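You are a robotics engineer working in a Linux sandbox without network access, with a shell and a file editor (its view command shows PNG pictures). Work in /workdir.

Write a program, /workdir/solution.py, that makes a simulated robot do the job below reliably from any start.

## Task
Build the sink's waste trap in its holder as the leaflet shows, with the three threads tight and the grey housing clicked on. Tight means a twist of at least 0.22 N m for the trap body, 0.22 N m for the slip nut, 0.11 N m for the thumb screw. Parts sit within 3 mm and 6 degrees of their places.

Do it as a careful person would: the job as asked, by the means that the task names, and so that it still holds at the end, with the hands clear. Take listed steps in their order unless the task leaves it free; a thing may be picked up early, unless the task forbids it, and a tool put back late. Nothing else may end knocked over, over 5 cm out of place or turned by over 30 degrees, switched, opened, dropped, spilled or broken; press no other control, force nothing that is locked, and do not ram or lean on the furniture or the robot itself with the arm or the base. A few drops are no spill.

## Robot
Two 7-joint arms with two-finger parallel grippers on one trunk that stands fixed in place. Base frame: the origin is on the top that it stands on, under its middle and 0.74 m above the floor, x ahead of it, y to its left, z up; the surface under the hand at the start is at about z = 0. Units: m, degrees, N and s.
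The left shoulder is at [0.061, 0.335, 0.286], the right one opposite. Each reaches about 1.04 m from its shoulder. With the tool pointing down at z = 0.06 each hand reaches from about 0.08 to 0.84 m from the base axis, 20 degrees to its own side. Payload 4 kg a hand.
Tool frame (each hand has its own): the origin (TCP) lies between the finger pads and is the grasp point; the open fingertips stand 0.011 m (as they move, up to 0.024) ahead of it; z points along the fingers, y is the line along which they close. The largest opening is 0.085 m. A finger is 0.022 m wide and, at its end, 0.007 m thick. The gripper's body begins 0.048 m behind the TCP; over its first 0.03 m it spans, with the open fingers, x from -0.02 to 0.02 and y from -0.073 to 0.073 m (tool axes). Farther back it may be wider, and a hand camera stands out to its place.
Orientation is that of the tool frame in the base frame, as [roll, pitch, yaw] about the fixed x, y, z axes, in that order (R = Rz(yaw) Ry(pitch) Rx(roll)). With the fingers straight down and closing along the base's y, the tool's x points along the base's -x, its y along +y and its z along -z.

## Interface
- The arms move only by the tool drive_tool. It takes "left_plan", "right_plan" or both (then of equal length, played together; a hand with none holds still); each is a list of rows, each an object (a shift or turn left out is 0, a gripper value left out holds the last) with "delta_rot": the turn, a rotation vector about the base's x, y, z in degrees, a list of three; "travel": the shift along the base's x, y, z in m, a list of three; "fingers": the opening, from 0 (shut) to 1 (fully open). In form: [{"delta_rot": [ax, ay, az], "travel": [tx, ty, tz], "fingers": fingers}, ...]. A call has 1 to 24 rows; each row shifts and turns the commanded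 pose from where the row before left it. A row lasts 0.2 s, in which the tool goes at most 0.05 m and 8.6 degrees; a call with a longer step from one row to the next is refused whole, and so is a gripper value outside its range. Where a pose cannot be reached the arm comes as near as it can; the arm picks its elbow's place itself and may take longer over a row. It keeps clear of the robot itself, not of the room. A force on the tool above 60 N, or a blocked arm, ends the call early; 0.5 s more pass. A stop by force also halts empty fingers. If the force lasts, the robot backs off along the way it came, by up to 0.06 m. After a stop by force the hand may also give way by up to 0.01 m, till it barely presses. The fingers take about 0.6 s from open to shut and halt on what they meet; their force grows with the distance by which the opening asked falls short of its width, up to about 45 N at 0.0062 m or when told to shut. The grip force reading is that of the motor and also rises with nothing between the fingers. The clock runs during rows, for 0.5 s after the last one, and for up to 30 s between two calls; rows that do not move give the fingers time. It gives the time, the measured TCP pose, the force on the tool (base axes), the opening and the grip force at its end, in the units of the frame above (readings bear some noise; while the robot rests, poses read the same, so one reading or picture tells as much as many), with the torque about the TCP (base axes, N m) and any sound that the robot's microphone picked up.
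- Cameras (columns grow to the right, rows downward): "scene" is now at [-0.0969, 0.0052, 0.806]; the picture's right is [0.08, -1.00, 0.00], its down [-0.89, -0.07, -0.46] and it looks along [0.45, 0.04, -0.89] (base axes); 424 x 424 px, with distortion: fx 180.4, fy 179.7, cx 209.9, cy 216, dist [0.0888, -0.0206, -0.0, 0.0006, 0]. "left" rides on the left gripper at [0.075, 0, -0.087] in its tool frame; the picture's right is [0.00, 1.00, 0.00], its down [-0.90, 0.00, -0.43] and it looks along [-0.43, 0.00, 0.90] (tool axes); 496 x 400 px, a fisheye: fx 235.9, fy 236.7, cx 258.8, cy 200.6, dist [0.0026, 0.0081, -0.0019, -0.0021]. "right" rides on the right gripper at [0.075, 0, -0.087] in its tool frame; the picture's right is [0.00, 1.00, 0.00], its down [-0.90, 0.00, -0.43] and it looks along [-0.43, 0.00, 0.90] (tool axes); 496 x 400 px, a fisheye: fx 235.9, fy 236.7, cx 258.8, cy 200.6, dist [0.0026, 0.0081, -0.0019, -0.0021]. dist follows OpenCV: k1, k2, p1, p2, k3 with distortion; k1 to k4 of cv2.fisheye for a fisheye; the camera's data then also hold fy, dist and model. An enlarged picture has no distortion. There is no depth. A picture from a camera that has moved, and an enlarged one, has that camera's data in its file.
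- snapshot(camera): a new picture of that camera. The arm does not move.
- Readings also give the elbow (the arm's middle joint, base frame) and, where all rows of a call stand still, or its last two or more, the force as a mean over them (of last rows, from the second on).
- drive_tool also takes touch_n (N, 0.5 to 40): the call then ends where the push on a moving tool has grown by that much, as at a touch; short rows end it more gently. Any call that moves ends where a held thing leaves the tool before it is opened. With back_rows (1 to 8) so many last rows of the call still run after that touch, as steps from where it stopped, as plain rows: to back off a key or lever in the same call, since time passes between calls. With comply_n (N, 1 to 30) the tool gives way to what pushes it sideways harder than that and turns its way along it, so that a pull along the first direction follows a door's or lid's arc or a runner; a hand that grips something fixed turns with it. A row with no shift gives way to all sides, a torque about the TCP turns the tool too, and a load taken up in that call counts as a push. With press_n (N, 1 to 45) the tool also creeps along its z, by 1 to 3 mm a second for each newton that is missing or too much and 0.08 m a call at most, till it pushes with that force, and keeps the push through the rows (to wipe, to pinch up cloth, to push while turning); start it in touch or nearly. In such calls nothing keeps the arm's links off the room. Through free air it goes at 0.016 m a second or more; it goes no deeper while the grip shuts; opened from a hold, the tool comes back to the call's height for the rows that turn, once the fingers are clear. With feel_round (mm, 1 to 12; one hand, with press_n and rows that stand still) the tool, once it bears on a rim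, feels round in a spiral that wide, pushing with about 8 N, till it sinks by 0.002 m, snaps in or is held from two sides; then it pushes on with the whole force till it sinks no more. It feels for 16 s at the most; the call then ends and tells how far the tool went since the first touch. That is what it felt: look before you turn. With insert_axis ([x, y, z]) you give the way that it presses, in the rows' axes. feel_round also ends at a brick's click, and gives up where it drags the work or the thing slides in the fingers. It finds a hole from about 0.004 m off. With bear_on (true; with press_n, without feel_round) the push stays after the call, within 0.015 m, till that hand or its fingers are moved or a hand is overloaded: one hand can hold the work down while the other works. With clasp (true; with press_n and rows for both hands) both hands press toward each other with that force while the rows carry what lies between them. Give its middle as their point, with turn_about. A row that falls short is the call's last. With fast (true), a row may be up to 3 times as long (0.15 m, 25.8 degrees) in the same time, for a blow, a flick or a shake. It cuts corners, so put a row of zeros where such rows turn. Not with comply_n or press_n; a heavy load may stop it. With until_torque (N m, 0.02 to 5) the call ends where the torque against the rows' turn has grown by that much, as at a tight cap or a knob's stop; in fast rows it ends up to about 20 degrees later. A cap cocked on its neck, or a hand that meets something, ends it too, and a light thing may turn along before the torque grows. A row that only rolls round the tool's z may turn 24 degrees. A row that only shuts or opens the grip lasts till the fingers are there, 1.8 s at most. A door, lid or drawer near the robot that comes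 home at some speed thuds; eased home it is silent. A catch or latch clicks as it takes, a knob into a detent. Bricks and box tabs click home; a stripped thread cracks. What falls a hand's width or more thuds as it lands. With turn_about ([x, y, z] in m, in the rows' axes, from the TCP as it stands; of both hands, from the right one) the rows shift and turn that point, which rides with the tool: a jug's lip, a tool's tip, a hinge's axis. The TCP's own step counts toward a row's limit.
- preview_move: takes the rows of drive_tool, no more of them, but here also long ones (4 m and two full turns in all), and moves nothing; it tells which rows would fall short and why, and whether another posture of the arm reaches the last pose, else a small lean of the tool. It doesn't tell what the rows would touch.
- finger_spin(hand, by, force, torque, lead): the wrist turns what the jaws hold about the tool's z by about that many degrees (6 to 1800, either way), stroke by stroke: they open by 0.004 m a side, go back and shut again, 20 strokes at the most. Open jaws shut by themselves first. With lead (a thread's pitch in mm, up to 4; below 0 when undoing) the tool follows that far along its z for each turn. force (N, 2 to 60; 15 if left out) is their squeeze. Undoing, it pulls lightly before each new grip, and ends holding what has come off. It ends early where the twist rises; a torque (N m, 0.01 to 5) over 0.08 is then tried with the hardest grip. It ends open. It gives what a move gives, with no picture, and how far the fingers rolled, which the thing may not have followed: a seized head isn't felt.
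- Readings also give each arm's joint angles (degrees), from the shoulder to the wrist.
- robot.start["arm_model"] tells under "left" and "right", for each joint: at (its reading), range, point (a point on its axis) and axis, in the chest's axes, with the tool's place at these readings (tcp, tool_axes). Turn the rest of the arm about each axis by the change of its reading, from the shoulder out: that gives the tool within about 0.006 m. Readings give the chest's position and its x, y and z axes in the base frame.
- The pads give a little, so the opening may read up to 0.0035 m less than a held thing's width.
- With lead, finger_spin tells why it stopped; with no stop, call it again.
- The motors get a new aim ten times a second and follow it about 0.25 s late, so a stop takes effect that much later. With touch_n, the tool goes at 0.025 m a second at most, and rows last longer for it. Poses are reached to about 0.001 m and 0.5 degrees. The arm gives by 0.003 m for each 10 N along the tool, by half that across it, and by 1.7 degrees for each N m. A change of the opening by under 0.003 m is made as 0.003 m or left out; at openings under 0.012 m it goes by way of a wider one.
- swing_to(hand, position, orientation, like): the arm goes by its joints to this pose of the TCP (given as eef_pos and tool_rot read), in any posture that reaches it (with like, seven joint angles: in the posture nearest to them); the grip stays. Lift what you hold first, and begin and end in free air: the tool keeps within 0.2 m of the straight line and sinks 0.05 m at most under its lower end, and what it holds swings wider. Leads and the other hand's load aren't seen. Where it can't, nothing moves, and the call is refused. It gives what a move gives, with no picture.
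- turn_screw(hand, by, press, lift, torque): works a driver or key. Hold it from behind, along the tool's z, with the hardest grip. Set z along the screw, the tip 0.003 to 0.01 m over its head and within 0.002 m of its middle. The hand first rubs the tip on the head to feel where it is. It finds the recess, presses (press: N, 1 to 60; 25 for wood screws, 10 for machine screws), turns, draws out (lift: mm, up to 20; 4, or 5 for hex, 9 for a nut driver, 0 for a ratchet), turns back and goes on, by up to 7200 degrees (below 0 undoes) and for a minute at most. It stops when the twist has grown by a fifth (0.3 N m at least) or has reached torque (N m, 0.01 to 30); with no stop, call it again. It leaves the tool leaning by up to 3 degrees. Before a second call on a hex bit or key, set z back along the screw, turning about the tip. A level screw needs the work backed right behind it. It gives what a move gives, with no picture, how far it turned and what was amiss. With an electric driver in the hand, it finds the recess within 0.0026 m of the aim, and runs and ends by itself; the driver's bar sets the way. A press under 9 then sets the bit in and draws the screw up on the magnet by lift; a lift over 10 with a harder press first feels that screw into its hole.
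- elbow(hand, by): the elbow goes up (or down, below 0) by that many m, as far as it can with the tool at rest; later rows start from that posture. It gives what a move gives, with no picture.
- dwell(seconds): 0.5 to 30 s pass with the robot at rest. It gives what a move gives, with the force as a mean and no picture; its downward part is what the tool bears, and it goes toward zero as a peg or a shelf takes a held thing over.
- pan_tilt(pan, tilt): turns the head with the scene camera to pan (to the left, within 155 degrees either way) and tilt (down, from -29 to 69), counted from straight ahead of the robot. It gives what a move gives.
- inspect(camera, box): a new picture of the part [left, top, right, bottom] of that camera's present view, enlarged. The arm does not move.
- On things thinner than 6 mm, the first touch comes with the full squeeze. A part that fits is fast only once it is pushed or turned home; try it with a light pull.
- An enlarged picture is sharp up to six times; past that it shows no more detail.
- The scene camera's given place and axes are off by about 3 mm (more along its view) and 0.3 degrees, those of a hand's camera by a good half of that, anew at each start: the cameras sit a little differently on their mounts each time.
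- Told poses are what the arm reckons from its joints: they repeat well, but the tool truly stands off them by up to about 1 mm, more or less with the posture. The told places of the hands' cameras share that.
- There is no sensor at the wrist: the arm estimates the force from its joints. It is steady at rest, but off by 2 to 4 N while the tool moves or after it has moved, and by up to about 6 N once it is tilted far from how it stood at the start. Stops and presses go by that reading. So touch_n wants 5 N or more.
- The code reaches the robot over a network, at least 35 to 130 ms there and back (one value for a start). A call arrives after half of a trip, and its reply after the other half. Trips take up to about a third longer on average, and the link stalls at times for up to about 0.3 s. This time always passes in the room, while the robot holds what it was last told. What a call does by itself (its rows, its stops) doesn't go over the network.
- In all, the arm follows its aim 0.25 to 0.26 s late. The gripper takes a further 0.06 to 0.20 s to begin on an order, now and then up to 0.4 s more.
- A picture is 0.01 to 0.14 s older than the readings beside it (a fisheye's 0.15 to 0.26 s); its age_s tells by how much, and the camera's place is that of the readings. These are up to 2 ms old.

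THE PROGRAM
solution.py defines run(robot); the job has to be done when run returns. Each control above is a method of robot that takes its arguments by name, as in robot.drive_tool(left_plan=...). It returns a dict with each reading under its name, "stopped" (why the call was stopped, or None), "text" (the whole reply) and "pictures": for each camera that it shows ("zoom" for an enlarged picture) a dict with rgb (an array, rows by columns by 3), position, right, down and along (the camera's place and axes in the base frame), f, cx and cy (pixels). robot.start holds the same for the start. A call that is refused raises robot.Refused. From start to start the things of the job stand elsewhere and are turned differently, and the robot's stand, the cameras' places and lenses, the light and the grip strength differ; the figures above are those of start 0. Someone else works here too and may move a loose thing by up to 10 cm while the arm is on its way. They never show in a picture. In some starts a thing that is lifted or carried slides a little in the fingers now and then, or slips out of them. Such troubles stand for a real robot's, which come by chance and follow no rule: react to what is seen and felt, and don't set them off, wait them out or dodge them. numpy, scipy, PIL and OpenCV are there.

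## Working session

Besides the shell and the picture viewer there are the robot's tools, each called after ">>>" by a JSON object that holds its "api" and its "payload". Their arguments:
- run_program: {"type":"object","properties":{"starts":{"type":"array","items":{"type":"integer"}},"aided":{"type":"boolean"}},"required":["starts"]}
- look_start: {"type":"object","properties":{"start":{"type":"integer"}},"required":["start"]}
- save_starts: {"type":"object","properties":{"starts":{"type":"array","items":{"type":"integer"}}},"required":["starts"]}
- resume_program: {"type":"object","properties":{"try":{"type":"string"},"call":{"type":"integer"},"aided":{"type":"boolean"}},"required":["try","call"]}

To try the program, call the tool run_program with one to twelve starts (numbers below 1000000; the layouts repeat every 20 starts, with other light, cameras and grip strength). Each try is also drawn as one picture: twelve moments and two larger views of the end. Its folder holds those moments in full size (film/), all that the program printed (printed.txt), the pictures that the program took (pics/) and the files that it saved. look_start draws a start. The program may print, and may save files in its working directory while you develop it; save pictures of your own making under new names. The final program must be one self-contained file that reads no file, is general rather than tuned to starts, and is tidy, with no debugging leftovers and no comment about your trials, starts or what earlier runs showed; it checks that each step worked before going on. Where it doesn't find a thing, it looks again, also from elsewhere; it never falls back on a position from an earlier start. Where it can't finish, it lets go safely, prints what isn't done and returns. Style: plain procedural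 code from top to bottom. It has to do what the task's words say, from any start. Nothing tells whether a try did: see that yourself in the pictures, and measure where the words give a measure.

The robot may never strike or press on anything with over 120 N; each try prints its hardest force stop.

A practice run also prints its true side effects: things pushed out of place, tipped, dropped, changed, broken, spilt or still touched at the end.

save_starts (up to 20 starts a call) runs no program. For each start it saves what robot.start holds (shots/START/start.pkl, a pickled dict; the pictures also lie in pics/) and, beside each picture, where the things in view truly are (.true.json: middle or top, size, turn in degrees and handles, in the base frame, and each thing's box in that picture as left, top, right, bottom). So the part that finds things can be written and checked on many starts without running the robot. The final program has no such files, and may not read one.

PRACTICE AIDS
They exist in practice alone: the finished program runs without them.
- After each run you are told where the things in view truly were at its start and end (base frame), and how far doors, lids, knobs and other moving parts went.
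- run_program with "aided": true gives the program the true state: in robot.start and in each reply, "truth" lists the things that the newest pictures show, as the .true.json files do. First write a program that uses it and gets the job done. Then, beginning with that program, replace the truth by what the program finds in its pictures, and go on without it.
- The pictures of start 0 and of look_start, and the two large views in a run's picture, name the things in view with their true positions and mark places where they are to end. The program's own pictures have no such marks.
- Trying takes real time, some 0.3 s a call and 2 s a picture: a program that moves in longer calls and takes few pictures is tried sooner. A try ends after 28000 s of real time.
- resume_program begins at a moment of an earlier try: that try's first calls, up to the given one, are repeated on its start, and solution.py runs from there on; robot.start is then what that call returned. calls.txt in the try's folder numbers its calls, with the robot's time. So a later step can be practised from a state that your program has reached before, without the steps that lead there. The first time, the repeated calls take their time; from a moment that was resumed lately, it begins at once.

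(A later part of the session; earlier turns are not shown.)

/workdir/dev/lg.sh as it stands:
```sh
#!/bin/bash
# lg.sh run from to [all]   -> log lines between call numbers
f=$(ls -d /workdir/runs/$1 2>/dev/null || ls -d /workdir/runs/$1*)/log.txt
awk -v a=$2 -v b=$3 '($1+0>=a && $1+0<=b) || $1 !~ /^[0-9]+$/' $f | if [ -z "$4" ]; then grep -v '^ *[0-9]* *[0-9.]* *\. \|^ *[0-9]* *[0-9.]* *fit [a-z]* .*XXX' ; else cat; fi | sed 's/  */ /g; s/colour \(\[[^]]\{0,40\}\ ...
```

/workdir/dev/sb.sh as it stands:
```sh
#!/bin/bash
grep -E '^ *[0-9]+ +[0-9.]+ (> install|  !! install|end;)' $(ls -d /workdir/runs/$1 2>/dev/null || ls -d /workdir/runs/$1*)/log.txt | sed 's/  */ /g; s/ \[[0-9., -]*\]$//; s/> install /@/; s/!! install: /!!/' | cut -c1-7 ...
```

```bash
cd /workdir/dev; cat p3.py; for s in 120 121 122 123 125 126 129; do echo == $s; grep -h -E 'pick_up|> put_down|held ' ../runs/065_start$s/log.txt | grep -A2 -E 'lean (1[0-9][0-9])' | sed 's/  */ /g' | cut -c1-150 | grep -E 'pick_up|held' | head -20; done
```

```text
# ---------------------------------------------------------------- the parts

def polygon_edges(corners):
    corners = np.array(corners, float) * MM
    return list(zip(corners, np.roll(corners, -1, 0)))


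OUTLET = frame([0, 0, 0.0375], turn(Y, 90))
SOLIDS = {
    'holder': [solid([(22, 12), (30, 12), (30, 23), (22, 23)], faint=(0, 1, 3)),
               solid([(22, 10), (60, 10), (60, 11), (22, 11)], faint=(0, 1, 2, 3))],
    'block': [solid([(3.5, 20.5), (25, 20.5), (25, 21.5), (3.5, 22)], faint=(0, 1, 2))],
    'cup': [solid([(0, 0), (18, 0), (18, 11.5), (23.5, 11.5), (27, 17), (28.3, 24), (28.4, 45.1), (24.5, 45.3),
                   (24.8, 60.5), (23.7, 62), (22.1, 62), (21.4, 61.1), (21.4, 16.7), (0, 16.7)],
                  faint=(1, 2, 3, 4, 5, 12))],
    'seal': [solid([(25.8, 0), (27.7, 0), (28.55, 1.1), (28.5, 2.8), (27.7, 3.9), (25.8, 3.9), (24.9, 2.8),
                    (25, 0.8)], faint=(0, 1, 4, 5))],
    'tube': [solid([(12.9, 0), (15.9, 0), (15.95, 59.2), (15.2, 60), (13.7, 60), (12.9, 59.2)])],
    'body': [solid([(25.4, 0), (28.2, 0.6), (28.4, 55), (20, 62), (20.2, 81.9), (16.4, 82), (16.4, 58), (25, 52)],
                   faint=(6, 7)),
             solid([(12.5, 27), (15.5, 27), (15.5, 61), (12.5, 61)], faint=(0, 1), pose=OUTLET)],
    'pipe': [solid([(12.9, 0), (16.05, 0.8), (16.05, 78), (16.05, 95), (15.2, 96), (13.7, 96), (12.9, 95.2)])],
    'washer': [solid([(16.45, 0.7), (20.05, 1), (19.95, 5.2), (19.2, 6.1), (17.2, 6.1), (16.3, 5.2)],
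                     faint=(3, 4))],
    'nut': [solid([(20.6, 0.3), (25.1, 1.2), (24.9, 21.7), (23.15, 24.2), (17.2, 24.2), (16.35, 23.2),
                   (16.4, 20.3), (20.4, 20.3)], faint=(7,))],
    'housing': [solid([(16.6, 0), (19.75, 0.3), (19.8, 20.4), (28.9, 34.5), (28.9, 42.4), (23, 42.5), (22.9, 45),
                       (22.1, 46), (20.6, 46), (19.8, 45.1), (19.8, 34), (12.7, 21)], faint=(2, 10, 11)),
                solid([(3.3, 22), (6.95, 22), (6.95, 35.5), (6.2, 36.5), (4.1, 36.5), (3.3, 35.5)],
                      faint=(0, 1))],
    'gasket': [solid([(23.45, 0.6), (29.05, 0.9), (28.95, 3.7), (28.2, 4.6), (24.15, 4.6), (23.3, 3.7)],
                     faint=(3, 4))],
    'strainer': [solid([(3.5, 0), (16.2, 0), (19.1, 3), (19.1, 9), (29.35, 9), (29.4, 11.3), (28.65, 12.1),
                        (19.2, 12.1), (15, 3), (3.5, 3)], faint=(0, 3))],
    'screw': [solid([(0, 0), (2, 0), (3, 1.3), (2.9, 16), (6.5, 16.5), (6.4, 26), (10, 27.8), (10.1, 40.1),
                     (9.15, 41), (0, 41)])],
}
STRAIGHT_EDGES = {
    'holder': polygon_edges([about_z(30 + 60 * k) @ [21.4, 0, 23] for k in range(6)]),
    'block': polygon_edges([(-18, -18, 22), (18, -18, 22), (18, 18, 22), (-18, 18, 22)]),
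}
# Edges that tell the ends of a lying tube apart: its two upper lugs, or the rim of the pipe's grey band.
LUG = ((16, 22), (20.7, 37), (24, 37), (24, 40.3), (16, 40.3))
END_MARKS = {
    'tube': [edge for yaw in (135, -135) for side in (-1.5, 1.5)
             for edge in polygon_edges([about_z(yaw) @ [r, side, z] for r, z in LUG])],
    'pipe': polygon_edges([about_z(yaw) @ [16.05, 0, 78] for yaw in range(130, 231, 10)])[:-1],
}
FOOTPRINTS = {
    'holder': MM * np.array([(0, 0, 30, 23), (0, 0, 43, 12), (0, 56, 15, 8), (0, -56, 15, 8)]
                            + [(x, y, 17, 12) for x in (-29, 29) for y in (-29, 29)]),
    'block': MM * np.array([(x, y, 11, 22) for x in (-9, 9) for y in (-9, 9)]),
}

ORDER = ('cup', 'seal', 'tube', 'body', 'pipe', 'washer', 'nut', 'housing', 'gasket', 'strainer', 'screw')
RINGS = ('seal', 'washer', 'gasket')

RAIL = 0.009
SLANTS = {'tube': (87,), 'housing': (75,), 'screw': (90, 75), 'strainer': ()}
YAWS = {'holder': range(-20, 40, 10), 'block': range(-30, 60, 15), 'body': range(0, 360, 20)}

# Tones against the table's (brightness, redness, yellowness), and how far they may stray.
SHADES = {'white': ((0.35, -0.14, -0.22), (0.3, 0.07, 0.1)), 'grey': ((-0.3, -0.18, -0.3), (0.3, 0.08, 0.12)),
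          'steel': ((0.2, -0.16, -0.28), (0.5, 0.08, 0.12)), 'black': ((-1.0, -0.06, -0.18), (0.35, 0.1, 0.15)),
          'red': ((-0.45, 0.65, -0.12), (0.35, 0.22, 0.15)), 'blue': ((-0.35, -0.5, -0.76), (0.35, 0.16, 0.22)),
          'brown': ((-0.25, 0.12, 0.03), (0.3, 0.05, 0.08))}
COLOURS = {'holder': 'grey', 'block': 'brown', 'cup': 'white', 'seal': 'black', 'tube': 'grey', 'body': 'white',
           'pipe': 'white', 'washer': 'red', 'nut': 'white', 'housing': 'grey', 'gasket': 'blue',
           'strainer': 'steel', 'screw': 'steel'}
LEAST_SHARE = {'seal': 0.07, 'washer': 0.07, 'gasket': 0.07, 'body': 0.35, 'screw': 0.12, 'pipe': 0.08, 'cup': 0.1}
USUAL_MATCH = {'holder': 0.48, 'block': 0.38, 'cup': 0.5, 'seal': 0.6, 'tube': 0.4, 'body': 0.55, 'pipe': 0.46,
               'washer': 0.5, 'nut': 0.6, 'housing': 0.42, 'gasket': 0.6, 'strainer': 0.6, 'screw': 0.3}

# Where the fingers take a part, in mm: its diameter there, the height of the fingertips in a grip
# from above, the height of a leaning grip, and the shoulder that such a grip must clear.
GRIPS = {'cup': (56.5, 20, 34, 0), 'tube': (32, 43.5, 53, 42.5), 'body': (40.3, 63.5, 72, 62.5),
         'pipe': (32, 58, 70, 0), 'nut': (50, 4, 13, 0), 'housing': (57.8, 24, 39, 0),
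         'strainer': (58.8, 2.5, 10.5, 0), 'screw': (20.2, 26, 35, 0)}


def radius_of(name):
    return SOLIDS[name][0]['corners'][:, 0].max()


def height_of(name):
    return SOLIDS[name][0]['corners'][:, 1].max()


def middle_of(name, pose):
    return apply(pose, height_of(name) / 2 * Z)


def rim_points(name, pose):
    rims = [apply(body['pose'], ring_points(r, z, 24)[0]) for body in SOLIDS[name] for r, z in body['corners']]
    return apply(pose, np.vstack(rims))


def outer_sides(body):
    """The rising sides of a solid's profile, as (radius, bottom, top)."""
    ends = zip(body['corners'], np.roll(body['corners'], -1, 0))
    return [(max(r0, r1), z0, z1) for (r0, z0), (r1, z1) in ends if z1 - z0 > 0.9 * MM]


def solid_balls(body, pose):
    balls = []
    for radius, bottom, top in outer_sides(body):
        size = min(radius, 5 * MM)
        inset = min(size, (top - bottom) / 2)
        for z in np.linspace(bottom + inset, top - inset, int((top - bottom) / 0.013) + 1):
            rim = ring_points(radius - size, z, int(radius / (2.2 * MM)) + 1)[0]
            balls.append(np.c_[apply(pose @ body['pose'], rim), np.full(len(rim), size)])
    return np.vstack(balls)


def part_balls(name, pose):
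    """A part as balls (x, y, z, radius) under its skin."""
    return np.vstack([solid_balls(body, pose) for body in SOLIDS[name]])


def part_posts(name, pose):
    """A part as upright cylinders (x, y, radius, bottom, top)."""
    if name in FOOTPRINTS:
        return np.array([(*apply(pose, [x, y, 0])[:2], radius, 0, top) for x, y, radius, top in FOOTPRINTS[name]])
    posts = []
    for body in SOLIDS[name]:
        place = pose @ body['pose']
        if abs(place[2, 2]) > 0.98:
            for radius, bottom, top in outer_sides(body):
                ends = apply(place, [bottom * Z, top * Z])
                posts.append((*ends.mean(0)[:2], radius, *np.sort(ends[:, 2])))
        else:
            posts += [(x, y, radius, z - radius, z + radius) for x, y, z, radius in solid_balls(body, pose)]
    return np.array(posts)
== 120
 88 205.4 > pick_up cup left lean 113 w 56.5 room 25.0
 95 231.8 !! pick_up: the cup is not where it was seen 
 110 260.9 > pick_up cup right lean 114 w 56.5 room 25.0
 129 318.8 held cup q=0.72 [324.6 367.1 59.3] tilt 73.8 yaw 56 moved [-0.5 3.1 -1.9] | TRUE [309.0 392.0 67.0] tilt 74 yaw 24.0 z [24.0 111.0] err [0.
== 121
== 122
== 123
 541 1319.5 > pick_up housing left lean 136 w 57.8 room 2.7
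 561 1383.3 held housing q=0.74 [418.6 249.5 59.0] tilt 74.1 yaw -17 moved [-0.8 -0.4 -0.0] | TRUE [411.0 230.0 65.0] tilt 74 yaw -12.0 z [21.0 110.0]
 702 1666.5 > pick_up strainer left lean 135 w 38.2 room 20.8
 716 1702.7 held strainer q=0.86 [210.5 354.2 65.0] tilt 74.6 yaw 161 moved [-0.8 -1.6 -1.1] | TRUE [210.0 349.0 66.0] tilt 75 yaw -8.0 z [28.0 105.0]
== 125
 103 243.2 > pick_up cup right lean 113 w 56.5 room 20.8
 123 314.1 held cup q=0.58 [290.3 431.9 63.3] tilt 80.9 yaw 16 moved [-1.6 -7.7 1.7] | TRUE [289.0 484.0 71.0] tilt 83 yaw 176.0 z [29.0 114.0] err [0
 464 1235.9 > pick_up body left lean 120 w 31.0 room 22.5
 479 1283.4 held body q=0.64 [277.9 -48.4 83.1] tilt 67.0 yaw -63 moved [28.7 6.7 9.0] | TRUE [241.0 -95.0 72.0] tilt 70 yaw -42.0 z [22.0 123.0] err 
 841 2226.1 > pick_up housing left lean 136 w 57.8 room 16.4
 860 2281.4 held housing q=0.65 [330.9 431.6 58.2] tilt 74.5 yaw -2 moved [-0.5 -0.5 -0.4] | TRUE [330.0 410.0 65.0] tilt 74 yaw -33.0 z [22.0 107.0] 
== 126
== 129
 773 1889.2 > pick_up strainer right lean 135 w 38.2 room 20.5
 786 1918.1 . swing_ r -> [152.8 -149.3 139.3] F[2. 0.6 0.4] w28.1 j7 6 STOP stopped (right hand): the held thing left the tool; the commanded pose is
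 799 1939.2 > pick_up strainer left lean 135 w 38.2 room 20.5
 818 1990.9 held strainer q=0.74 [425.5 -228.8 65.8] tilt 74.6 yaw -65 moved [1.6 -0.1 -0.2] | TRUE [431.0 -230.0 67.0] tilt 75 yaw 141.0 z [34.0 101.
```

```bash
cd /workdir/dev; ./sb.sh 065_start120; W=170 ./lg.sh 065_start120 590 660; ls ../runs/065_start120/ | grep -v '^v' | head -40; cat lib.py
```

```text
54@cup;72 !!injected drop;75@cup;95 !!the cup is not where it was seen;97@cup;207@seal;242@tube;269@body;336 !!injected drop;339@body;401@pipe;435@washer;475@nut;492 !!injected drop;495@nut;564@housing;582 !!injected drop;585@housing;617 !!injected drop;620@housing;636 !!no hand can get at the housing;636@housing;668 !!no hand can get at the housing;668@housing;678 !!no hand can get at the housing;678@housing;688 !!no hand can get at the housing;688@housing;698 !!no hand can get at the housing;698@housing;708 !!no hand can get at the housing;710 end; real 1670 cpu 402;
 599 1432.8 fit2 housing q=0.70 [432.0 -32.7 45.8] tilt 179.2 yaw -180 | TRUE [432.0 -33.0 23.0] tilt 180 yaw 171.0 z [0.0 46.0] err [0.1 -0.0 -0.2]
 599 1432.8 fit2 housing q=0.71 [432.0 -32.7 45.8] tilt 179.2 yaw 158 | TRUE [432.0 -33.0 23.0] tilt 180 yaw 171.0 z [0.0 46.0] err [0.2 -0.0 -0.2]
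 599 1432.8 fit2 housing q=0.71 [432.0 -32.7 45.8] tilt 179.2 yaw 172 | TRUE [432.0 -33.0 23.0] tilt 180 yaw 171.0 z [0.0 46.0] err [0.2 -0.0 -0.2]
 599 1432.8 fit2 housing q=0.71 [432.0 -32.7 45.8] tilt 179.2 yaw 172 | TRUE [432.0 -33.0 23.0] tilt 180 yaw 171.0 z [0.0 46.0] err [0.2 -0.0 -0.2]
 599 1432.8 > regrip housing
 599 1432.8 > pick_up strainer left lean 0 w 58.8 room 25.0
 606 1482.3 > look_at left strainer
 607 1482.3 fit1 strainer q=0.81 [439.5 -133.1 -0.0] tilt 0.0 yaw 0 | TRUE [439.0 -132.0 6.0] tilt 0 yaw 93.0 z [0.0 12.0] err [0.5 -1.1 0.0]
 607 1482.3 < look_at [439.5 -133.1 -0.0] tilt 0.0 yaw 0 
 614 1494.5 > put_down left
 615 1495.6 DROP strainer [439.3 -142.1 55.7] tilt 0.0 yaw -0
 617 1498.2 !! put_down: injected drop 
 617 1498.2 !! regrip: injected drop 
 617 1498.2 !! install: injected drop 
 617 1498.2 > withdraw 
 620 1503.1 > install housing
 620 1503.1 > regrip housing
 620 1503.1 > study housing 
 632 1528.7 fit2 housing q=0.66 [432.1 -32.9 46.1] tilt 179.4 yaw -180 | TRUE [432.0 -33.0 23.0] tilt 180 yaw 171.0 z [0.0 46.0] err [0.3 -0.0 0.1]
 632 1528.7 fit2 housing q=0.66 [432.1 -32.8 46.1] tilt 179.4 yaw -172 | TRUE [432.0 -33.0 23.0] tilt 180 yaw 171.0 z [0.0 46.0] err [0.3 -0.0 0.1]
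 632 1528.7 fit2 housing q=0.66 [432.1 -32.9 46.1] tilt 179.4 yaw -180 | TRUE [432.0 -33.0 23.0] tilt 180 yaw 171.0 z [0.0 46.0] err [0.3 -0.0 0.1]
 632 1528.7 fit2 housing q=0.66 [432.1 -32.9 46.1] tilt 179.4 yaw -180 | TRUE [432.0 -33.0 23.0] tilt 180 yaw 171.0 z [0.0 46.0] err [0.3 -0.0 0.1]
 632 1528.7 > look_down 
 636 1562.5 found strainer [434.0 -148.2 0.0] tilt 0.0 yaw 0
 636 1562.5 missing []
 636 1562.5 !! regrip: no hand can get at the housing 
 636 1562.5 !! install: no hand can get at the housing 
 636 1562.5 > withdraw 
 636 1562.5 > install housing
 636 1562.5 > regrip housing
 636 1562.5 > pick_up strainer right lean 0 w 58.8 room 23.8
 639 1577.2 > look_at right strainer
 640 1577.2 fit1 strainer q=0.81 [433.5 -147.5 0.0] tilt 0.0 yaw 0 | TRUE [433.0 -148.0 6.0] tilt 0 yaw 99.0 z [0.0 12.0] err [0.5 0.5 0.0]
 640 1577.2 < look_at [433.5 -147.5 0.0] tilt 0.0 yaw 0 
 649 1592.0 > put_down right
 652 1595.0 held strainer q=0.85 [429.9 -231.2 40.8] tilt 1.4 yaw 0 moved [-0.1 -1.2 0.7] | TRUE [429.0 -231.0 47.0] tilt 1 yaw 99.0 z [40.0 53.0] err [1.0 -0.0 -0.2]
 654 1600.7 > let_go right
 656 1604.4 > look_at right strainer
 657 1604.4 fit1 strainer q=0.80 [430.0 -229.7 0.0] tilt 0.0 yaw 0 | TRUE [429.0 -230.0 6.0] tilt 0 yaw 99.0 z [0.0 12.0] err [1.0 0.3 0.0]
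 657 1604.4 < look_at [430.0 -229.7 0.0] tilt 0.0 yaw 0 
 657 1604.4 > regrip housing
 657 1604.4 > study housing 
calls.txt
film
film.png
job_0054_cup.pkl
job_0075_cup.pkl
job_0097_cup.pkl
job_0207_seal.pkl
job_0242_tube.pkl
job_0269_body.pkl
job_0339_body.pkl
job_0401_pipe.pkl
job_0435_washer.pkl
job_0475_nut.pkl
job_0495_nut.pkl
job_0564_housing.pkl
job_0585_housing.pkl
job_0620_housing.pkl
job_0636_housing.pkl
job_0668_housing.pkl
job_0678_housing.pkl
job_0688_housing.pkl
job_0698_housing.pkl
log.txt
overview_54.pkl
pics
printed.txt
solution.py
import sys, glob, pickle, os, time
os.chdir('/tmp')
src = ''.join(open(f).read() for f in sorted(glob.glob('/workdir/dev/p[0-9].py')))
exec(compile(src, 'prog', 'exec'))
np.set_printoptions(precision=4, suppress=True, linewidth=200)
_l = open('/workdir/dev/log.py').read()
exec(_l[_l.index('TN = '):_l.index('L = {')]); L = {}
exec(_l[_l.index('def mm('):_l.index('def tr(')]); exec(_l[_l.index('def restore('):_l.index('_run = run')])
def rundir(k): return glob.glob(f'/workdir/runs/{k}*')[0]
def load_job(k, n=0):
    fs = sorted(glob.glob(rundir(k) + '/job_*.pkl')); f = [f for f in fs if int(os.path.basename(f)[4:8]) <= n] or fs[:1]
    return restore(f[-1])
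def load_view(f):
    v = pickle.load(open(f, 'rb')); v['rgb'] = cv2.imdecode(v.pop('png'), 1)[:, :, ::-1].astype(np.float32)
    v['tones'] = tones(cv2.GaussianBlur(v['rgb'], (0, 0), 1.0)) - v['table']; return v
def overlay(view, items, scale=1):
    im = cv2.resize(np.ascontiguousarray(view['rgb'][:, :, ::-1]).astype(np.uint8), None, fx=scale, fy=scale, interpolation=cv2.INTER_CUBIC)
    for name, pose, others, boxes in items:
        p, w = visible_edges(view, name, pose, others, 2 * MM)
        for u in (project(view, apply(pose, p)) + .5) * scale - .5: cv2.circle(im, tuple(int(round(x * 8)) for x in u), 6, (0, 255, 0), -1, cv2.LINE_AA, 3)
    return im
import json
def load_pic(k, tag, camera):
    f = glob.glob(rundir(k) + f'/pics/{tag}_*.json')[0]
    p = json.load(open(f)); p['rgb'] = cv2.imread(f[:-4] + 'png')[:, :, ::-1]
    return view_of(p, camera)
```

```bash
cd /workdir/dev; cat p5.py
```

```text
# ---------------------------------------------------------------- finding things

CELL = 1.25 * MM
TALLEST = 0.15
LOOKOUTS = ((0.14, 0.55), (0.2, 0.02), (0.36, 0.28), (0.38, -0.12), (0.2, -0.3), (0.06, 0.17), (0.06, -0.17),
            (0.45, 0.55), (0.45, -0.45), (0.12, -0.58), (0.58, 0.1))


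def top_view(views, low, high, cell=CELL):
    """Pictures from one place, redrawn as a camera there would see the table if it looked straight down."""
    eye = views[-1]['pose'][:3, 3]
    xs, ys = np.arange(high[0], low[0], -cell), np.arange(high[1], low[1], -cell)
    table = np.dstack([*np.meshgrid(xs, ys, indexing='ij'), np.zeros((len(xs), len(ys)))])
    total, weight = np.zeros(table.shape, np.float32), np.zeros(table.shape[:2], np.float32)
    for view in views:
        pixels = project(view, table).astype(np.float32)
        inset = np.minimum(pixels, np.array(view['rgb'].shape[1::-1]) - 1 - pixels).min(2)
        share = np.clip(inset, 0, 20) * (view['f'][0] / 500) ** 4
        total += cv2.remap(view['rgb'], pixels, None, cv2.INTER_CUBIC) * share[..., None]
        weight += share
    return {'pose': frame(eye, np.c_[-Y, -X, -Z]), 'f': np.full(2, eye[2] / cell), 'model': None, 'dist': None,
            'middle': (high - eye[:2])[::-1] / cell, 'rgb': np.clip(total / (weight[..., None] + 1e-9), 0, 255),
            'shown': weight > 0, 'sharp': weight > 5, 'table': table, 'cell': cell, 'boxes': ()}


def tones(rgb):
    """Brightness, redness and yellowness, all as logarithms."""
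    r, g, b = np.moveaxis(np.log(rgb + 6), -1, 0)
    return np.stack([(r + g + b) / 3, r - g, g - b], -1)


def against_table(view):
    """The view's tones less those of the bare table, which are fitted as a smooth surface."""
    tone = tones(cv2.GaussianBlur(view['rgb'], (0, 0), 0.8))
    coarse, shown = tone[::8, ::8], view['shown'][::8, ::8]
    x, y, _ = np.moveaxis(view['table'][::8, ::8], -1, 0)
    wood = shown & (coarse[..., 1] > 0.03) & (coarse[..., 2] > 0.12) & (x > 0) & (x < 0.42)
    table = usual = np.median(coarse[wood], 0)
    x, y = x - x[wood].mean(), y - y[wood].mean()
    terms = np.dstack([x ** 0, x, y, x * x, x * y, y * y]).reshape(-1, 6)
    for _ in range(4):
        miss = (coarse - table) / (0.3, 0.05, 0.08)
        weighted = terms.T * (np.exp(-(miss ** 2).sum(2)) * shown).ravel()
        normal = weighted @ terms + np.diag([0, 1, 1, 3, 3, 3]) * 3
        factors = np.linalg.solve(normal, weighted @ (coarse - usual).reshape(-1, 3))
        table = usual + (terms @ factors).reshape(coarse.shape)
    return tone - cv2.resize(table.astype(np.float32), tone.shape[1::-1])


def disc(view, radius):
    return cv2.getStructuringElement(cv2.MORPH_ELLIPSE, (2 * round(radius / view['cell']) + 1,) * 2)


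def shadow_of(view, balls):
    """The part of a top view that these balls cover."""
    cover = np.zeros(view['shown'].shape, np.uint8)
    balls = balls[view['pose'][2, 3] - balls[:, 2] > 2.5 * balls[:, 3]]
    for ball, pixel in zip(balls, project(view, balls[:, :3])):
        radius = ball[3] / MM * pixels_per_mm(view, ball[:3]) * 1.15
        cv2.circle(cover, pixel.round().astype(int).tolist(), int(radius) + 1, 1, -1)
    return cover.astype(bool)


def post_balls(posts):
    rods = [rod((x, y, bottom), (x, y, top), radius) for x, y, radius, bottom, top in posts]
    return np.vstack([np.zeros((0, 4)), *rods])


def read_table(view):
    """Adds to a top view where it shows the robot, and where anything else than the bare table."""
    view['tones'] = against_table(view)
    bright, red, yellow = np.moveaxis(view['tones'], -1, 0)
    hue = np.hypot(red / 0.085, (yellow - 0.15 * np.minimum(bright, 0)) / 0.13)
    view['oddness'] = np.max([hue, bright / -0.7, bright / 0.45], 0) * view['shown']
    things = view['oddness'] > 1
    view['things'] = things.astype(np.float32)
    robot = [body_balls(hand) for hand in HANDS] + [post_balls(fixed_posts()[fixed_posts()[:, 4] < 0.35])]
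    view['robot'] = shadow_of(view, np.vstack(robot))
    view['shore'] = cv2.distanceTransform((things | ~view['shown']).astype(np.uint8), cv2.DIST_L2, 3)
    return view


def likeness(view, shade):
    """For each pixel, how near its colour is to this shade."""
    if shade not in view:
        middle, spread = np.array(SHADES[shade], np.float32)
        near = np.exp(-0.5 * (((view['tones'] - middle) / spread) ** 2).sum(2))
        view[shade] = cv2.dilate(near * view.get('shown', True), np.ones((2, 2)))
    return view[shade]


def skin_points(view, name, pose):
    """Points spread evenly over what the view shows of the part's main solid."""
    corners, eye = SOLIDS[name][0]['corners'], view['pose'][:3, 3]
    points, areas = [], []
    for a, b in zip(corners, np.roll(corners, -1, 0)):
        out = unit(np.array([b[1] - a[1], a[0] - b[0]]))
        for radius, height in line_points(a, b, 0.012)[0] + 0.3 * MM * out:
            ring = ring_points(radius, height, 16)[0]
            normals = (unit(ring * [1, 1, 0]) * out[0] + out[1] * Z) @ pose[:3, :3].T
            facing = (normals * unit(eye - apply(pose, ring))).sum(1) * (normals[:, 2] > -0.1)
            points.append(ring)
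            areas.append(np.maximum(facing, 0) * (1.3 + normals[:, 2]) * radius * min(norm(b - a), 0.012))
    points, areas = np.vstack(points), np.concatenate(areas)
    areas = np.cumsum(areas * unhidden(apply(pose, points), eye, [(name, pose)], ()))
    return points[np.searchsorted(areas, (np.arange(32) + 0.5) / 32 * areas[-1])]


def attitudes(name):
    """The poses in which a part may rest over the origin: as it is laid out, or else any way."""
    handled = name in job['handled']
    if name in RINGS:
        leans = (22, range(0, 360, 45)), (55, range(0, 360, 30)), (88, range(0, 180, 15))
        leaning = [on_table(name, turn(about_z(yaw)[:, 1], tilt), 0) for tilt, yaws in leans for yaw in yaws]
        return [frame(RAIL * Z)] + [frame(), *leaning] * handled
    standing = [frame(axes=about_z(yaw)) for yaw in YAWS.get(name, [0])]
    if name in FOOTPRINTS or not (handled or name in ('body', 'screw')):
        return standing
    lying = [on_table(name, about_y(slant) @ about_z(roll), 0) for roll in ((79, -79) if name == 'body' else (0,))
             for slant in SLANTS.get(name, (90,))[:1 + handled]]
    lying = [frame(axes=about_z(yaw)) @ pose for yaw in range(0, 360, 15) for pose in lying]
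    inverted = [pose @ on_table(name, about_y(180), 0) for pose in standing if name not in END_MARKS]
    return lying + handled * (inverted + standing * (name != 'screw'))


def resting_freedoms(name, pose):
    if abs(pose[2, 2]) > (0.7 if name in RINGS else 0.9):
        return slides(X, Y) + (tilts(Z) if name in YAWS else [])
    return slides(X, Y) + (tilts(Z, pose[:3, 2]) if name == 'body' else tilts(Z))


def colour_match(view, name, pose, shifts):
    pixels = project(view, apply(pose, skin_points(view, name, pose)) + shifts[:, None])
    colour = sample(likeness(view, COLOURS[name]), pixels).mean(1)
    if name == 'holder':
        pixels = project(view, apply(pose, ring_points(0.039, 0.012, 24)[0]) + shifts[:, None])
        colour *= np.minimum(3 * sample(likeness(view, 'brown'), pixels).mean(1), 1)
    return colour


def outline(view, name, pose):
    """The convex outline of the part in a view, in pixels."""
    return cv2.convexHull(project(view, rim_points(name, pose)).astype(np.float32))[:, 0]


def share_around(view, mask, name, pose, shifts):
    """How much of the picture just around the part lies in a mask."""
    corners, middle = outline(view, name, pose), middle_of(name, pose)
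    ends = np.roll(corners, -1, 0)
    lengths = np.cumsum(np.linalg.norm(ends - corners, axis=1))
    marks = (np.arange(24) + 0.5) / 24 * lengths[-1]
    k = np.searchsorted(lengths, marks)
    along = unit(ends - corners)[k]
    halo = ends[k] - along * (lengths[k] - marks)[:, None]
    halo += np.c_[along[:, 1], -along[:, 0]] * 6 * pixels_per_mm(view, middle * [1, 1, 0])
    moves = project(view, middle + shifts) - project(view, middle)
    return sample(mask, halo + moves[:, None]).mean(1)


def match(view, name, pose, shifts, blur):
    """How well colour, edges and surroundings fit the part at each of these shifts."""
    crowded = share_around(view, view['things'], name, pose, shifts)
    scores = np.sqrt(colour_match(view, name, pose, shifts)) * (1 - 0.7 * crowded)
    best = np.argsort(-scores)[:400]
    edges = np.zeros(len(shifts))
    edges[best] = edge_match(view, name, pose, shifts[best], blur, spacing=4 * MM)
    return scores * edges


def judged(view, name, pose):
    """A pose near this one that matches the top view best, as (score, name, pose)."""
    pose = refine([view], name, pose, resting_freedoms(name, pose), slack=3.0)[1]
    if name == 'holder':
        pose = frame(pose[:3, 3], about_z(wrap(heading(pose[:3, 0]), 60)))
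    return match(view, name, pose, np.zeros((1, 3)), 1.0)[0] / USUAL_MATCH[name], name, pose


def covered(view, margin):
    """The part of a top view that the known things cover."""
    cover = np.zeros(view['shown'].shape, np.uint8)
    for name, pose in job['poses'].items():
        if name in FOOTPRINTS:
            cover |= shadow_of(view, post_balls(part_posts(name, pose)))
        else:
            cv2.fillConvexPoly(cover, outline(view, name, pose).round().astype(np.int32), 1)
    return cv2.dilate(cover, disc(view, margin)).astype(bool)


def sightings(view, name, anywhere=False):
    """The places where the top view may show the part, as (score, name, pose); anywhere, also on other things."""
    size = 2 * round(radius_of(name) / view['cell']) + 1
    known = covered(view, 3 * MM) & (not anywhere)
    share = cv2.blur(likeness(view, COLOURS[name]) * ~known, (size, size))
    hidden = cv2.erode(view['robot'].astype(np.uint8), disc(view, 0.025)) | known | ~view['sharp']
    likely = (share > LEAST_SHARE.get(name, 0.17)) & (view['shore'] * view['cell'] < 0.04) & (hidden == 0)
    step = 2 if name == 'screw' else 3
    spots = view['table'][::step, ::step].reshape(-1, 3)
    pixels = project(view, spots + min(height_of(name) / 2, 0.028) * Z)
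    spots = spots[(sample(likely.astype(np.float32), pixels) > 0.5) & in_picture(view, pixels) & (spots[:, 0] < 0.68)]
    taken = [(*place[:2], 0.015) for doubted, place in job['doubts'] if doubted == name]
    for x, y, radius in taken + list(job['bystanders'][:, :3]) * (name in job['last_seen']):
        spots = spots[np.hypot(spots[:, 0] - x, spots[:, 1] - y) > radius]
    patches = np.unique((spots / 0.2).round(), axis=0, return_inverse=True)[1].ravel()
    rough = []
    for patch in np.unique(patches):
        middle = spots[patches == patch].mean(0)
        for attitude in attitudes(name):
            pose, shifts = shifted(attitude, middle), spots[patches == patch] - middle
            scores = match(view, name, pose, shifts, 1.7)
            rough += [(scores[k], shifted(pose, shifts[k])) for k in np.argsort(-scores)[:40:3]]
    chosen = []
    for _, pose in sorted(rough, key=first, reverse=True):
        if len(chosen) < 6 and all(norm((pose - p)[:3] * [0.02, 0.02, 0.02, 1]) > 0.012 for p in chosen):
            chosen.append(pose)
    return [judged(view, name, pose) for pose in chosen]


def identify(view):
    """Looks in a top view for everything whose place is not known; the surest finds come first."""
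    for least, later in ((0.8, ['tube', 'screw']), (0.56, ['tube', 'screw']), (0.56, [])):
        found = [option for name in missing() if name not in later for option in sightings(view, name)]
        for score, name, pose in sorted(found, key=first, reverse=True):
            if score > least and name in missing() and thing_of_its_own(view, name, pose, score):
                job['poses'][name] = pose
                job['unproven'].add(name)


def thing_of_its_own(view, name, pose, score):
    """Whether a find is more than a known thing seen again; a sure one may stand in front of another."""
    known = np.vstack([fixed_posts(), *[part_posts(*thing) for thing in job['poses'].items()]])
    in_front = score > 0.7 and gap_to_posts(part_balls(name, pose), known) > 0
    return share_under(view, covered(view, MM), name, pose) < (0.65 if in_front else 0.4)


def share_under(view, mask, name, pose):
    return sample(mask.astype(np.float32), project(view, apply(pose, skin_points(view, name, pose)))).mean()


def missing():
    return [name for name in USUAL_MATCH if name not in job['poses'] and name not in held_names()]


def rail_posts():
    """The thin rest of the rings, which lies along the line through them."""
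    places = [job['poses'][name][:3, 3] for name in RINGS if name in job['poses'] and name not in job['handled']]
    if len(places) == 3:
        along = unit(places[2] - places[0])
        line = np.linspace(places[0] - 0.027 * along, places[2] + 0.027 * along, 22)
        job['rail'] = np.array([(x, y, 0.011, 0, RAIL) for x, y, _ in line])
    return job['rail']


def printed_sheets(view):
    """Where a top view shows the leaflets on their stands, by their print, and all that lies behind them."""
    def box(depth, width):
        return np.ones((int(depth / view['cell']) | 1, int(width / view['cell']) | 1), np.uint8)

    ink = cv2.morphologyEx(view['tones'][..., 0], cv2.MORPH_BLACKHAT, box(0, 0.016)) > 0.12
    ink = cv2.morphologyEx((ink & ~view['known']).astype(np.uint8), cv2.MORPH_OPEN, box(4 * MM, 0))
    text = cv2.morphologyEx(ink * (view['table'][..., 0] > 0.38), cv2.MORPH_CLOSE, box(0.02, 0.15))
    sheets = cv2.dilate(cv2.morphologyEx(text, cv2.MORPH_OPEN, box(0.11, 0.24)), box(0.012, 0.03))
    return np.maximum.accumulate(sheets[::-1], 0)[::-1]


def strange_things(view):
    """Where a top view shows any thing; where one that is neither known nor a mere shadow; and how large that is."""
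    view['known'] = view.get('known', view['robot']) | covered(view, 6 * MM) | shadow_of(view, post_balls(rail_posts()))
    view['sheets'] = printed_sheets(view)
    things = np.maximum(cv2.morphologyEx(view['things'], cv2.MORPH_OPEN, disc(view, 2.5 * MM)), view['sheets'])
    things = cv2.morphologyEx(things, cv2.MORPH_CLOSE, disc(view, 6 * MM)).astype(np.uint8)
    _, holes, sizes, _ = cv2.connectedComponentsWithStats(1 - things)
    things |= (sizes[:, cv2.CC_STAT_AREA] * view['cell'] ** 2 < 0.004)[holes]
    patches = ndimage.label(cv2.morphologyEx(things * ~view['known'], cv2.MORPH_OPEN, disc(view, 5 * MM)))[0]
    plain = cv2.erode((view['oddness'] > 1.45).astype(np.uint8), disc(view, 2.5 * MM))
    sizes = np.sqrt(np.bincount(patches.ravel())[patches]) * view['cell']
    real = np.isin(patches, np.setdiff1d(patches[plain > 0], 0)) & (sizes > 0.014)
    return things, real.astype(np.uint8), sizes


def wall_posts(back):
    """The sill and the window behind the table."""
    return np.array([(back + depth, y, 0.1, 0, top) for depth, top in ((0.1, 0.18), (0.2, 1.0))
                     for y in np.arange(-0.9, 0.91, 0.06)])


def greatest_heights(view, things, feet):
    """How tall a thing on each of these spots can be, if it is to stay within what the view shows of things."""
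    room = (cv2.dilate(things, disc(view, 4 * MM)) | ~view['shown']).astype(np.float32)
    heights = np.arange(0.006, 0.28, 0.006)
    filled = sample(room, project(view, feet[:, None] + heights[:, None] * Z)) > 0.5
    return 0.006 + 0.006 * np.cumprod(filled, axis=1).sum(1)


def clutter_in(view):
    """Whatever else is on the table, as posts that are as tall as the picture allows.

    A large sheet is a leaflet on its stand, which slopes away from its near edge up to the wall.
    """
    things, strange, sizes = strange_things(view)
    large = cv2.morphologyEx(strange * (likeness(view, 'blue') < 0.1), cv2.MORPH_OPEN, disc(view, 0.05))
    leaflet = cv2.dilate(large | view['sheets'], disc(view, 0.025)) > 0
    x = view['table'][..., 0]
    near_edge = np.maximum.accumulate(np.where(strange | view['sheets'], -1, x)[::-1], 0)[::-1]
    tallest = np.where(leaflet, 0.008 + 1.75 * (x - near_edge), np.minimum(3 * sizes, TALLEST))
    inland = cv2.distanceTransform(strange, cv2.DIST_L2, 3) * view['cell']
    back = x[view['sheets'] > 0].min(initial=0.53) + 0.19
    posts = [wall_posts(back)]
    for step, zone in ((7, inland < 0.04), (28, inland > 0.03)):
        cells = (strange * zone * (x > 0) * (x < back + 0.02))[::step, ::step] > 0
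        feet = view['table'][::step, ::step][cells]
        tops = np.minimum(greatest_heights(view, things, feet), tallest[::step, ::step][cells])
        size = np.full(len(feet), 0.75 * step * view['cell'])
        posts.append(np.c_[feet[:, :2], size, 0 * size, tops])
    return np.vstack(posts)


def held_names():
    return [grip['name'] for grip in job['load'].values()]


def recheck(view):
    """Forgets the loose things that a top view shows to have left their places."""
    for name, pose in list(job['poses'].items()):
        if name != 'holder' and not in_trap(name):
            del job['poses'][name]
            hidden = share_under(view, covered(view, MM) | view['robot'] | ~view['sharp'], name, pose) > 0.3
            if hidden or judged(view, name, pose)[0] > 0.5:
                job['poses'][name] = pose
            else:
                job['last_seen'][name] = pose[:3, 3]


def survey():
    """Looks the whole table over with the head camera."""
    for hand in HANDS:
        park(hand)
    act('pan_tilt', pan=0, tilt=63)
    wide = snapshot('scene')
    job['head_axes'] = wide['told'][:3, :3]
    tiles = [enlarge('scene', [(x + a, y + b, 0) for a in (-0.21, 0.21) for b in (-0.2, 0.2)], wide)
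             for x in (0.1, 0.48) for y in (-0.46, -0.1, 0.26, 0.6)]
    view = job['overview'] = read_table(top_view([wide, *tiles], np.array([-0.15, -0.85]), np.array([0.85, 0.9])))
    recheck(view)
    identify(view)
    job['clutter'] = clutter_in(view)
    return view


def visit(hands, tools):
    """Takes an empty hand to the first of these tool poses that has room; gives that hand, or None."""
    for tool in tools:
        for hand in hands:
            room, joints = posture(hand, [tool], tool_balls(hand), obstacles(), joints_of(hand))
            if room > 0.01 and hand not in job['load']:
                travel(hand, joints, tool)
                return hand
    return None


def look_from_above(spot, heights, back=0.0):
    """Takes a hand's camera over a spot of the table, or that far back from it; gives that hand, or None."""
    tools = [frame([*spot[:2], height] - downward(yaw) @ (CAMERA_MOUNT - back * X), downward(yaw))
             for height in heights for yaw in (0, 45, -45, 90, -90, 135, -135, 180)]
    return visit(sorted(HANDS, key=lambda h: norm((shoulder(h) - spot)[:2])), tools)


def look_down(spot):
    """Looks at a piece of the table with a hand camera, for what the head cannot see; gives the view, if any."""
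    spot = np.array([*spot[:2], 0])
    hand = look_from_above(spot, (0.42,))
    if not hand:
        return None
    views = [snapshot(hand), enlarge(hand, [spot + (a, b, 0) for a in (-0.2, 0.2) for b in (-0.2, 0.2)])]
    view = read_table(top_view(views, spot[:2] - 0.33, spot[:2] + 0.33))
    view['sharp'] &= np.abs(view['table'] - spot).max(2) < 0.23
    identify(view)
    job['clutter'] = clutter_in(job['overview'])
    return view


def trim_clutter(spot):
    """Looks from above at the things around a spot, which may be smaller than they seemed from the head."""
    view = look_down(spot)
    near = np.abs(job['clutter'][:, :2] - spot[:2]).max(1) < 0.15
    if view and near.any():
        tops = greatest_heights(view, strange_things(view)[0], job['clutter'][near, :3] * [1, 1, 0])
        job['clutter'][near, 4] = np.minimum(job['clutter'][near, 4], tops)
```

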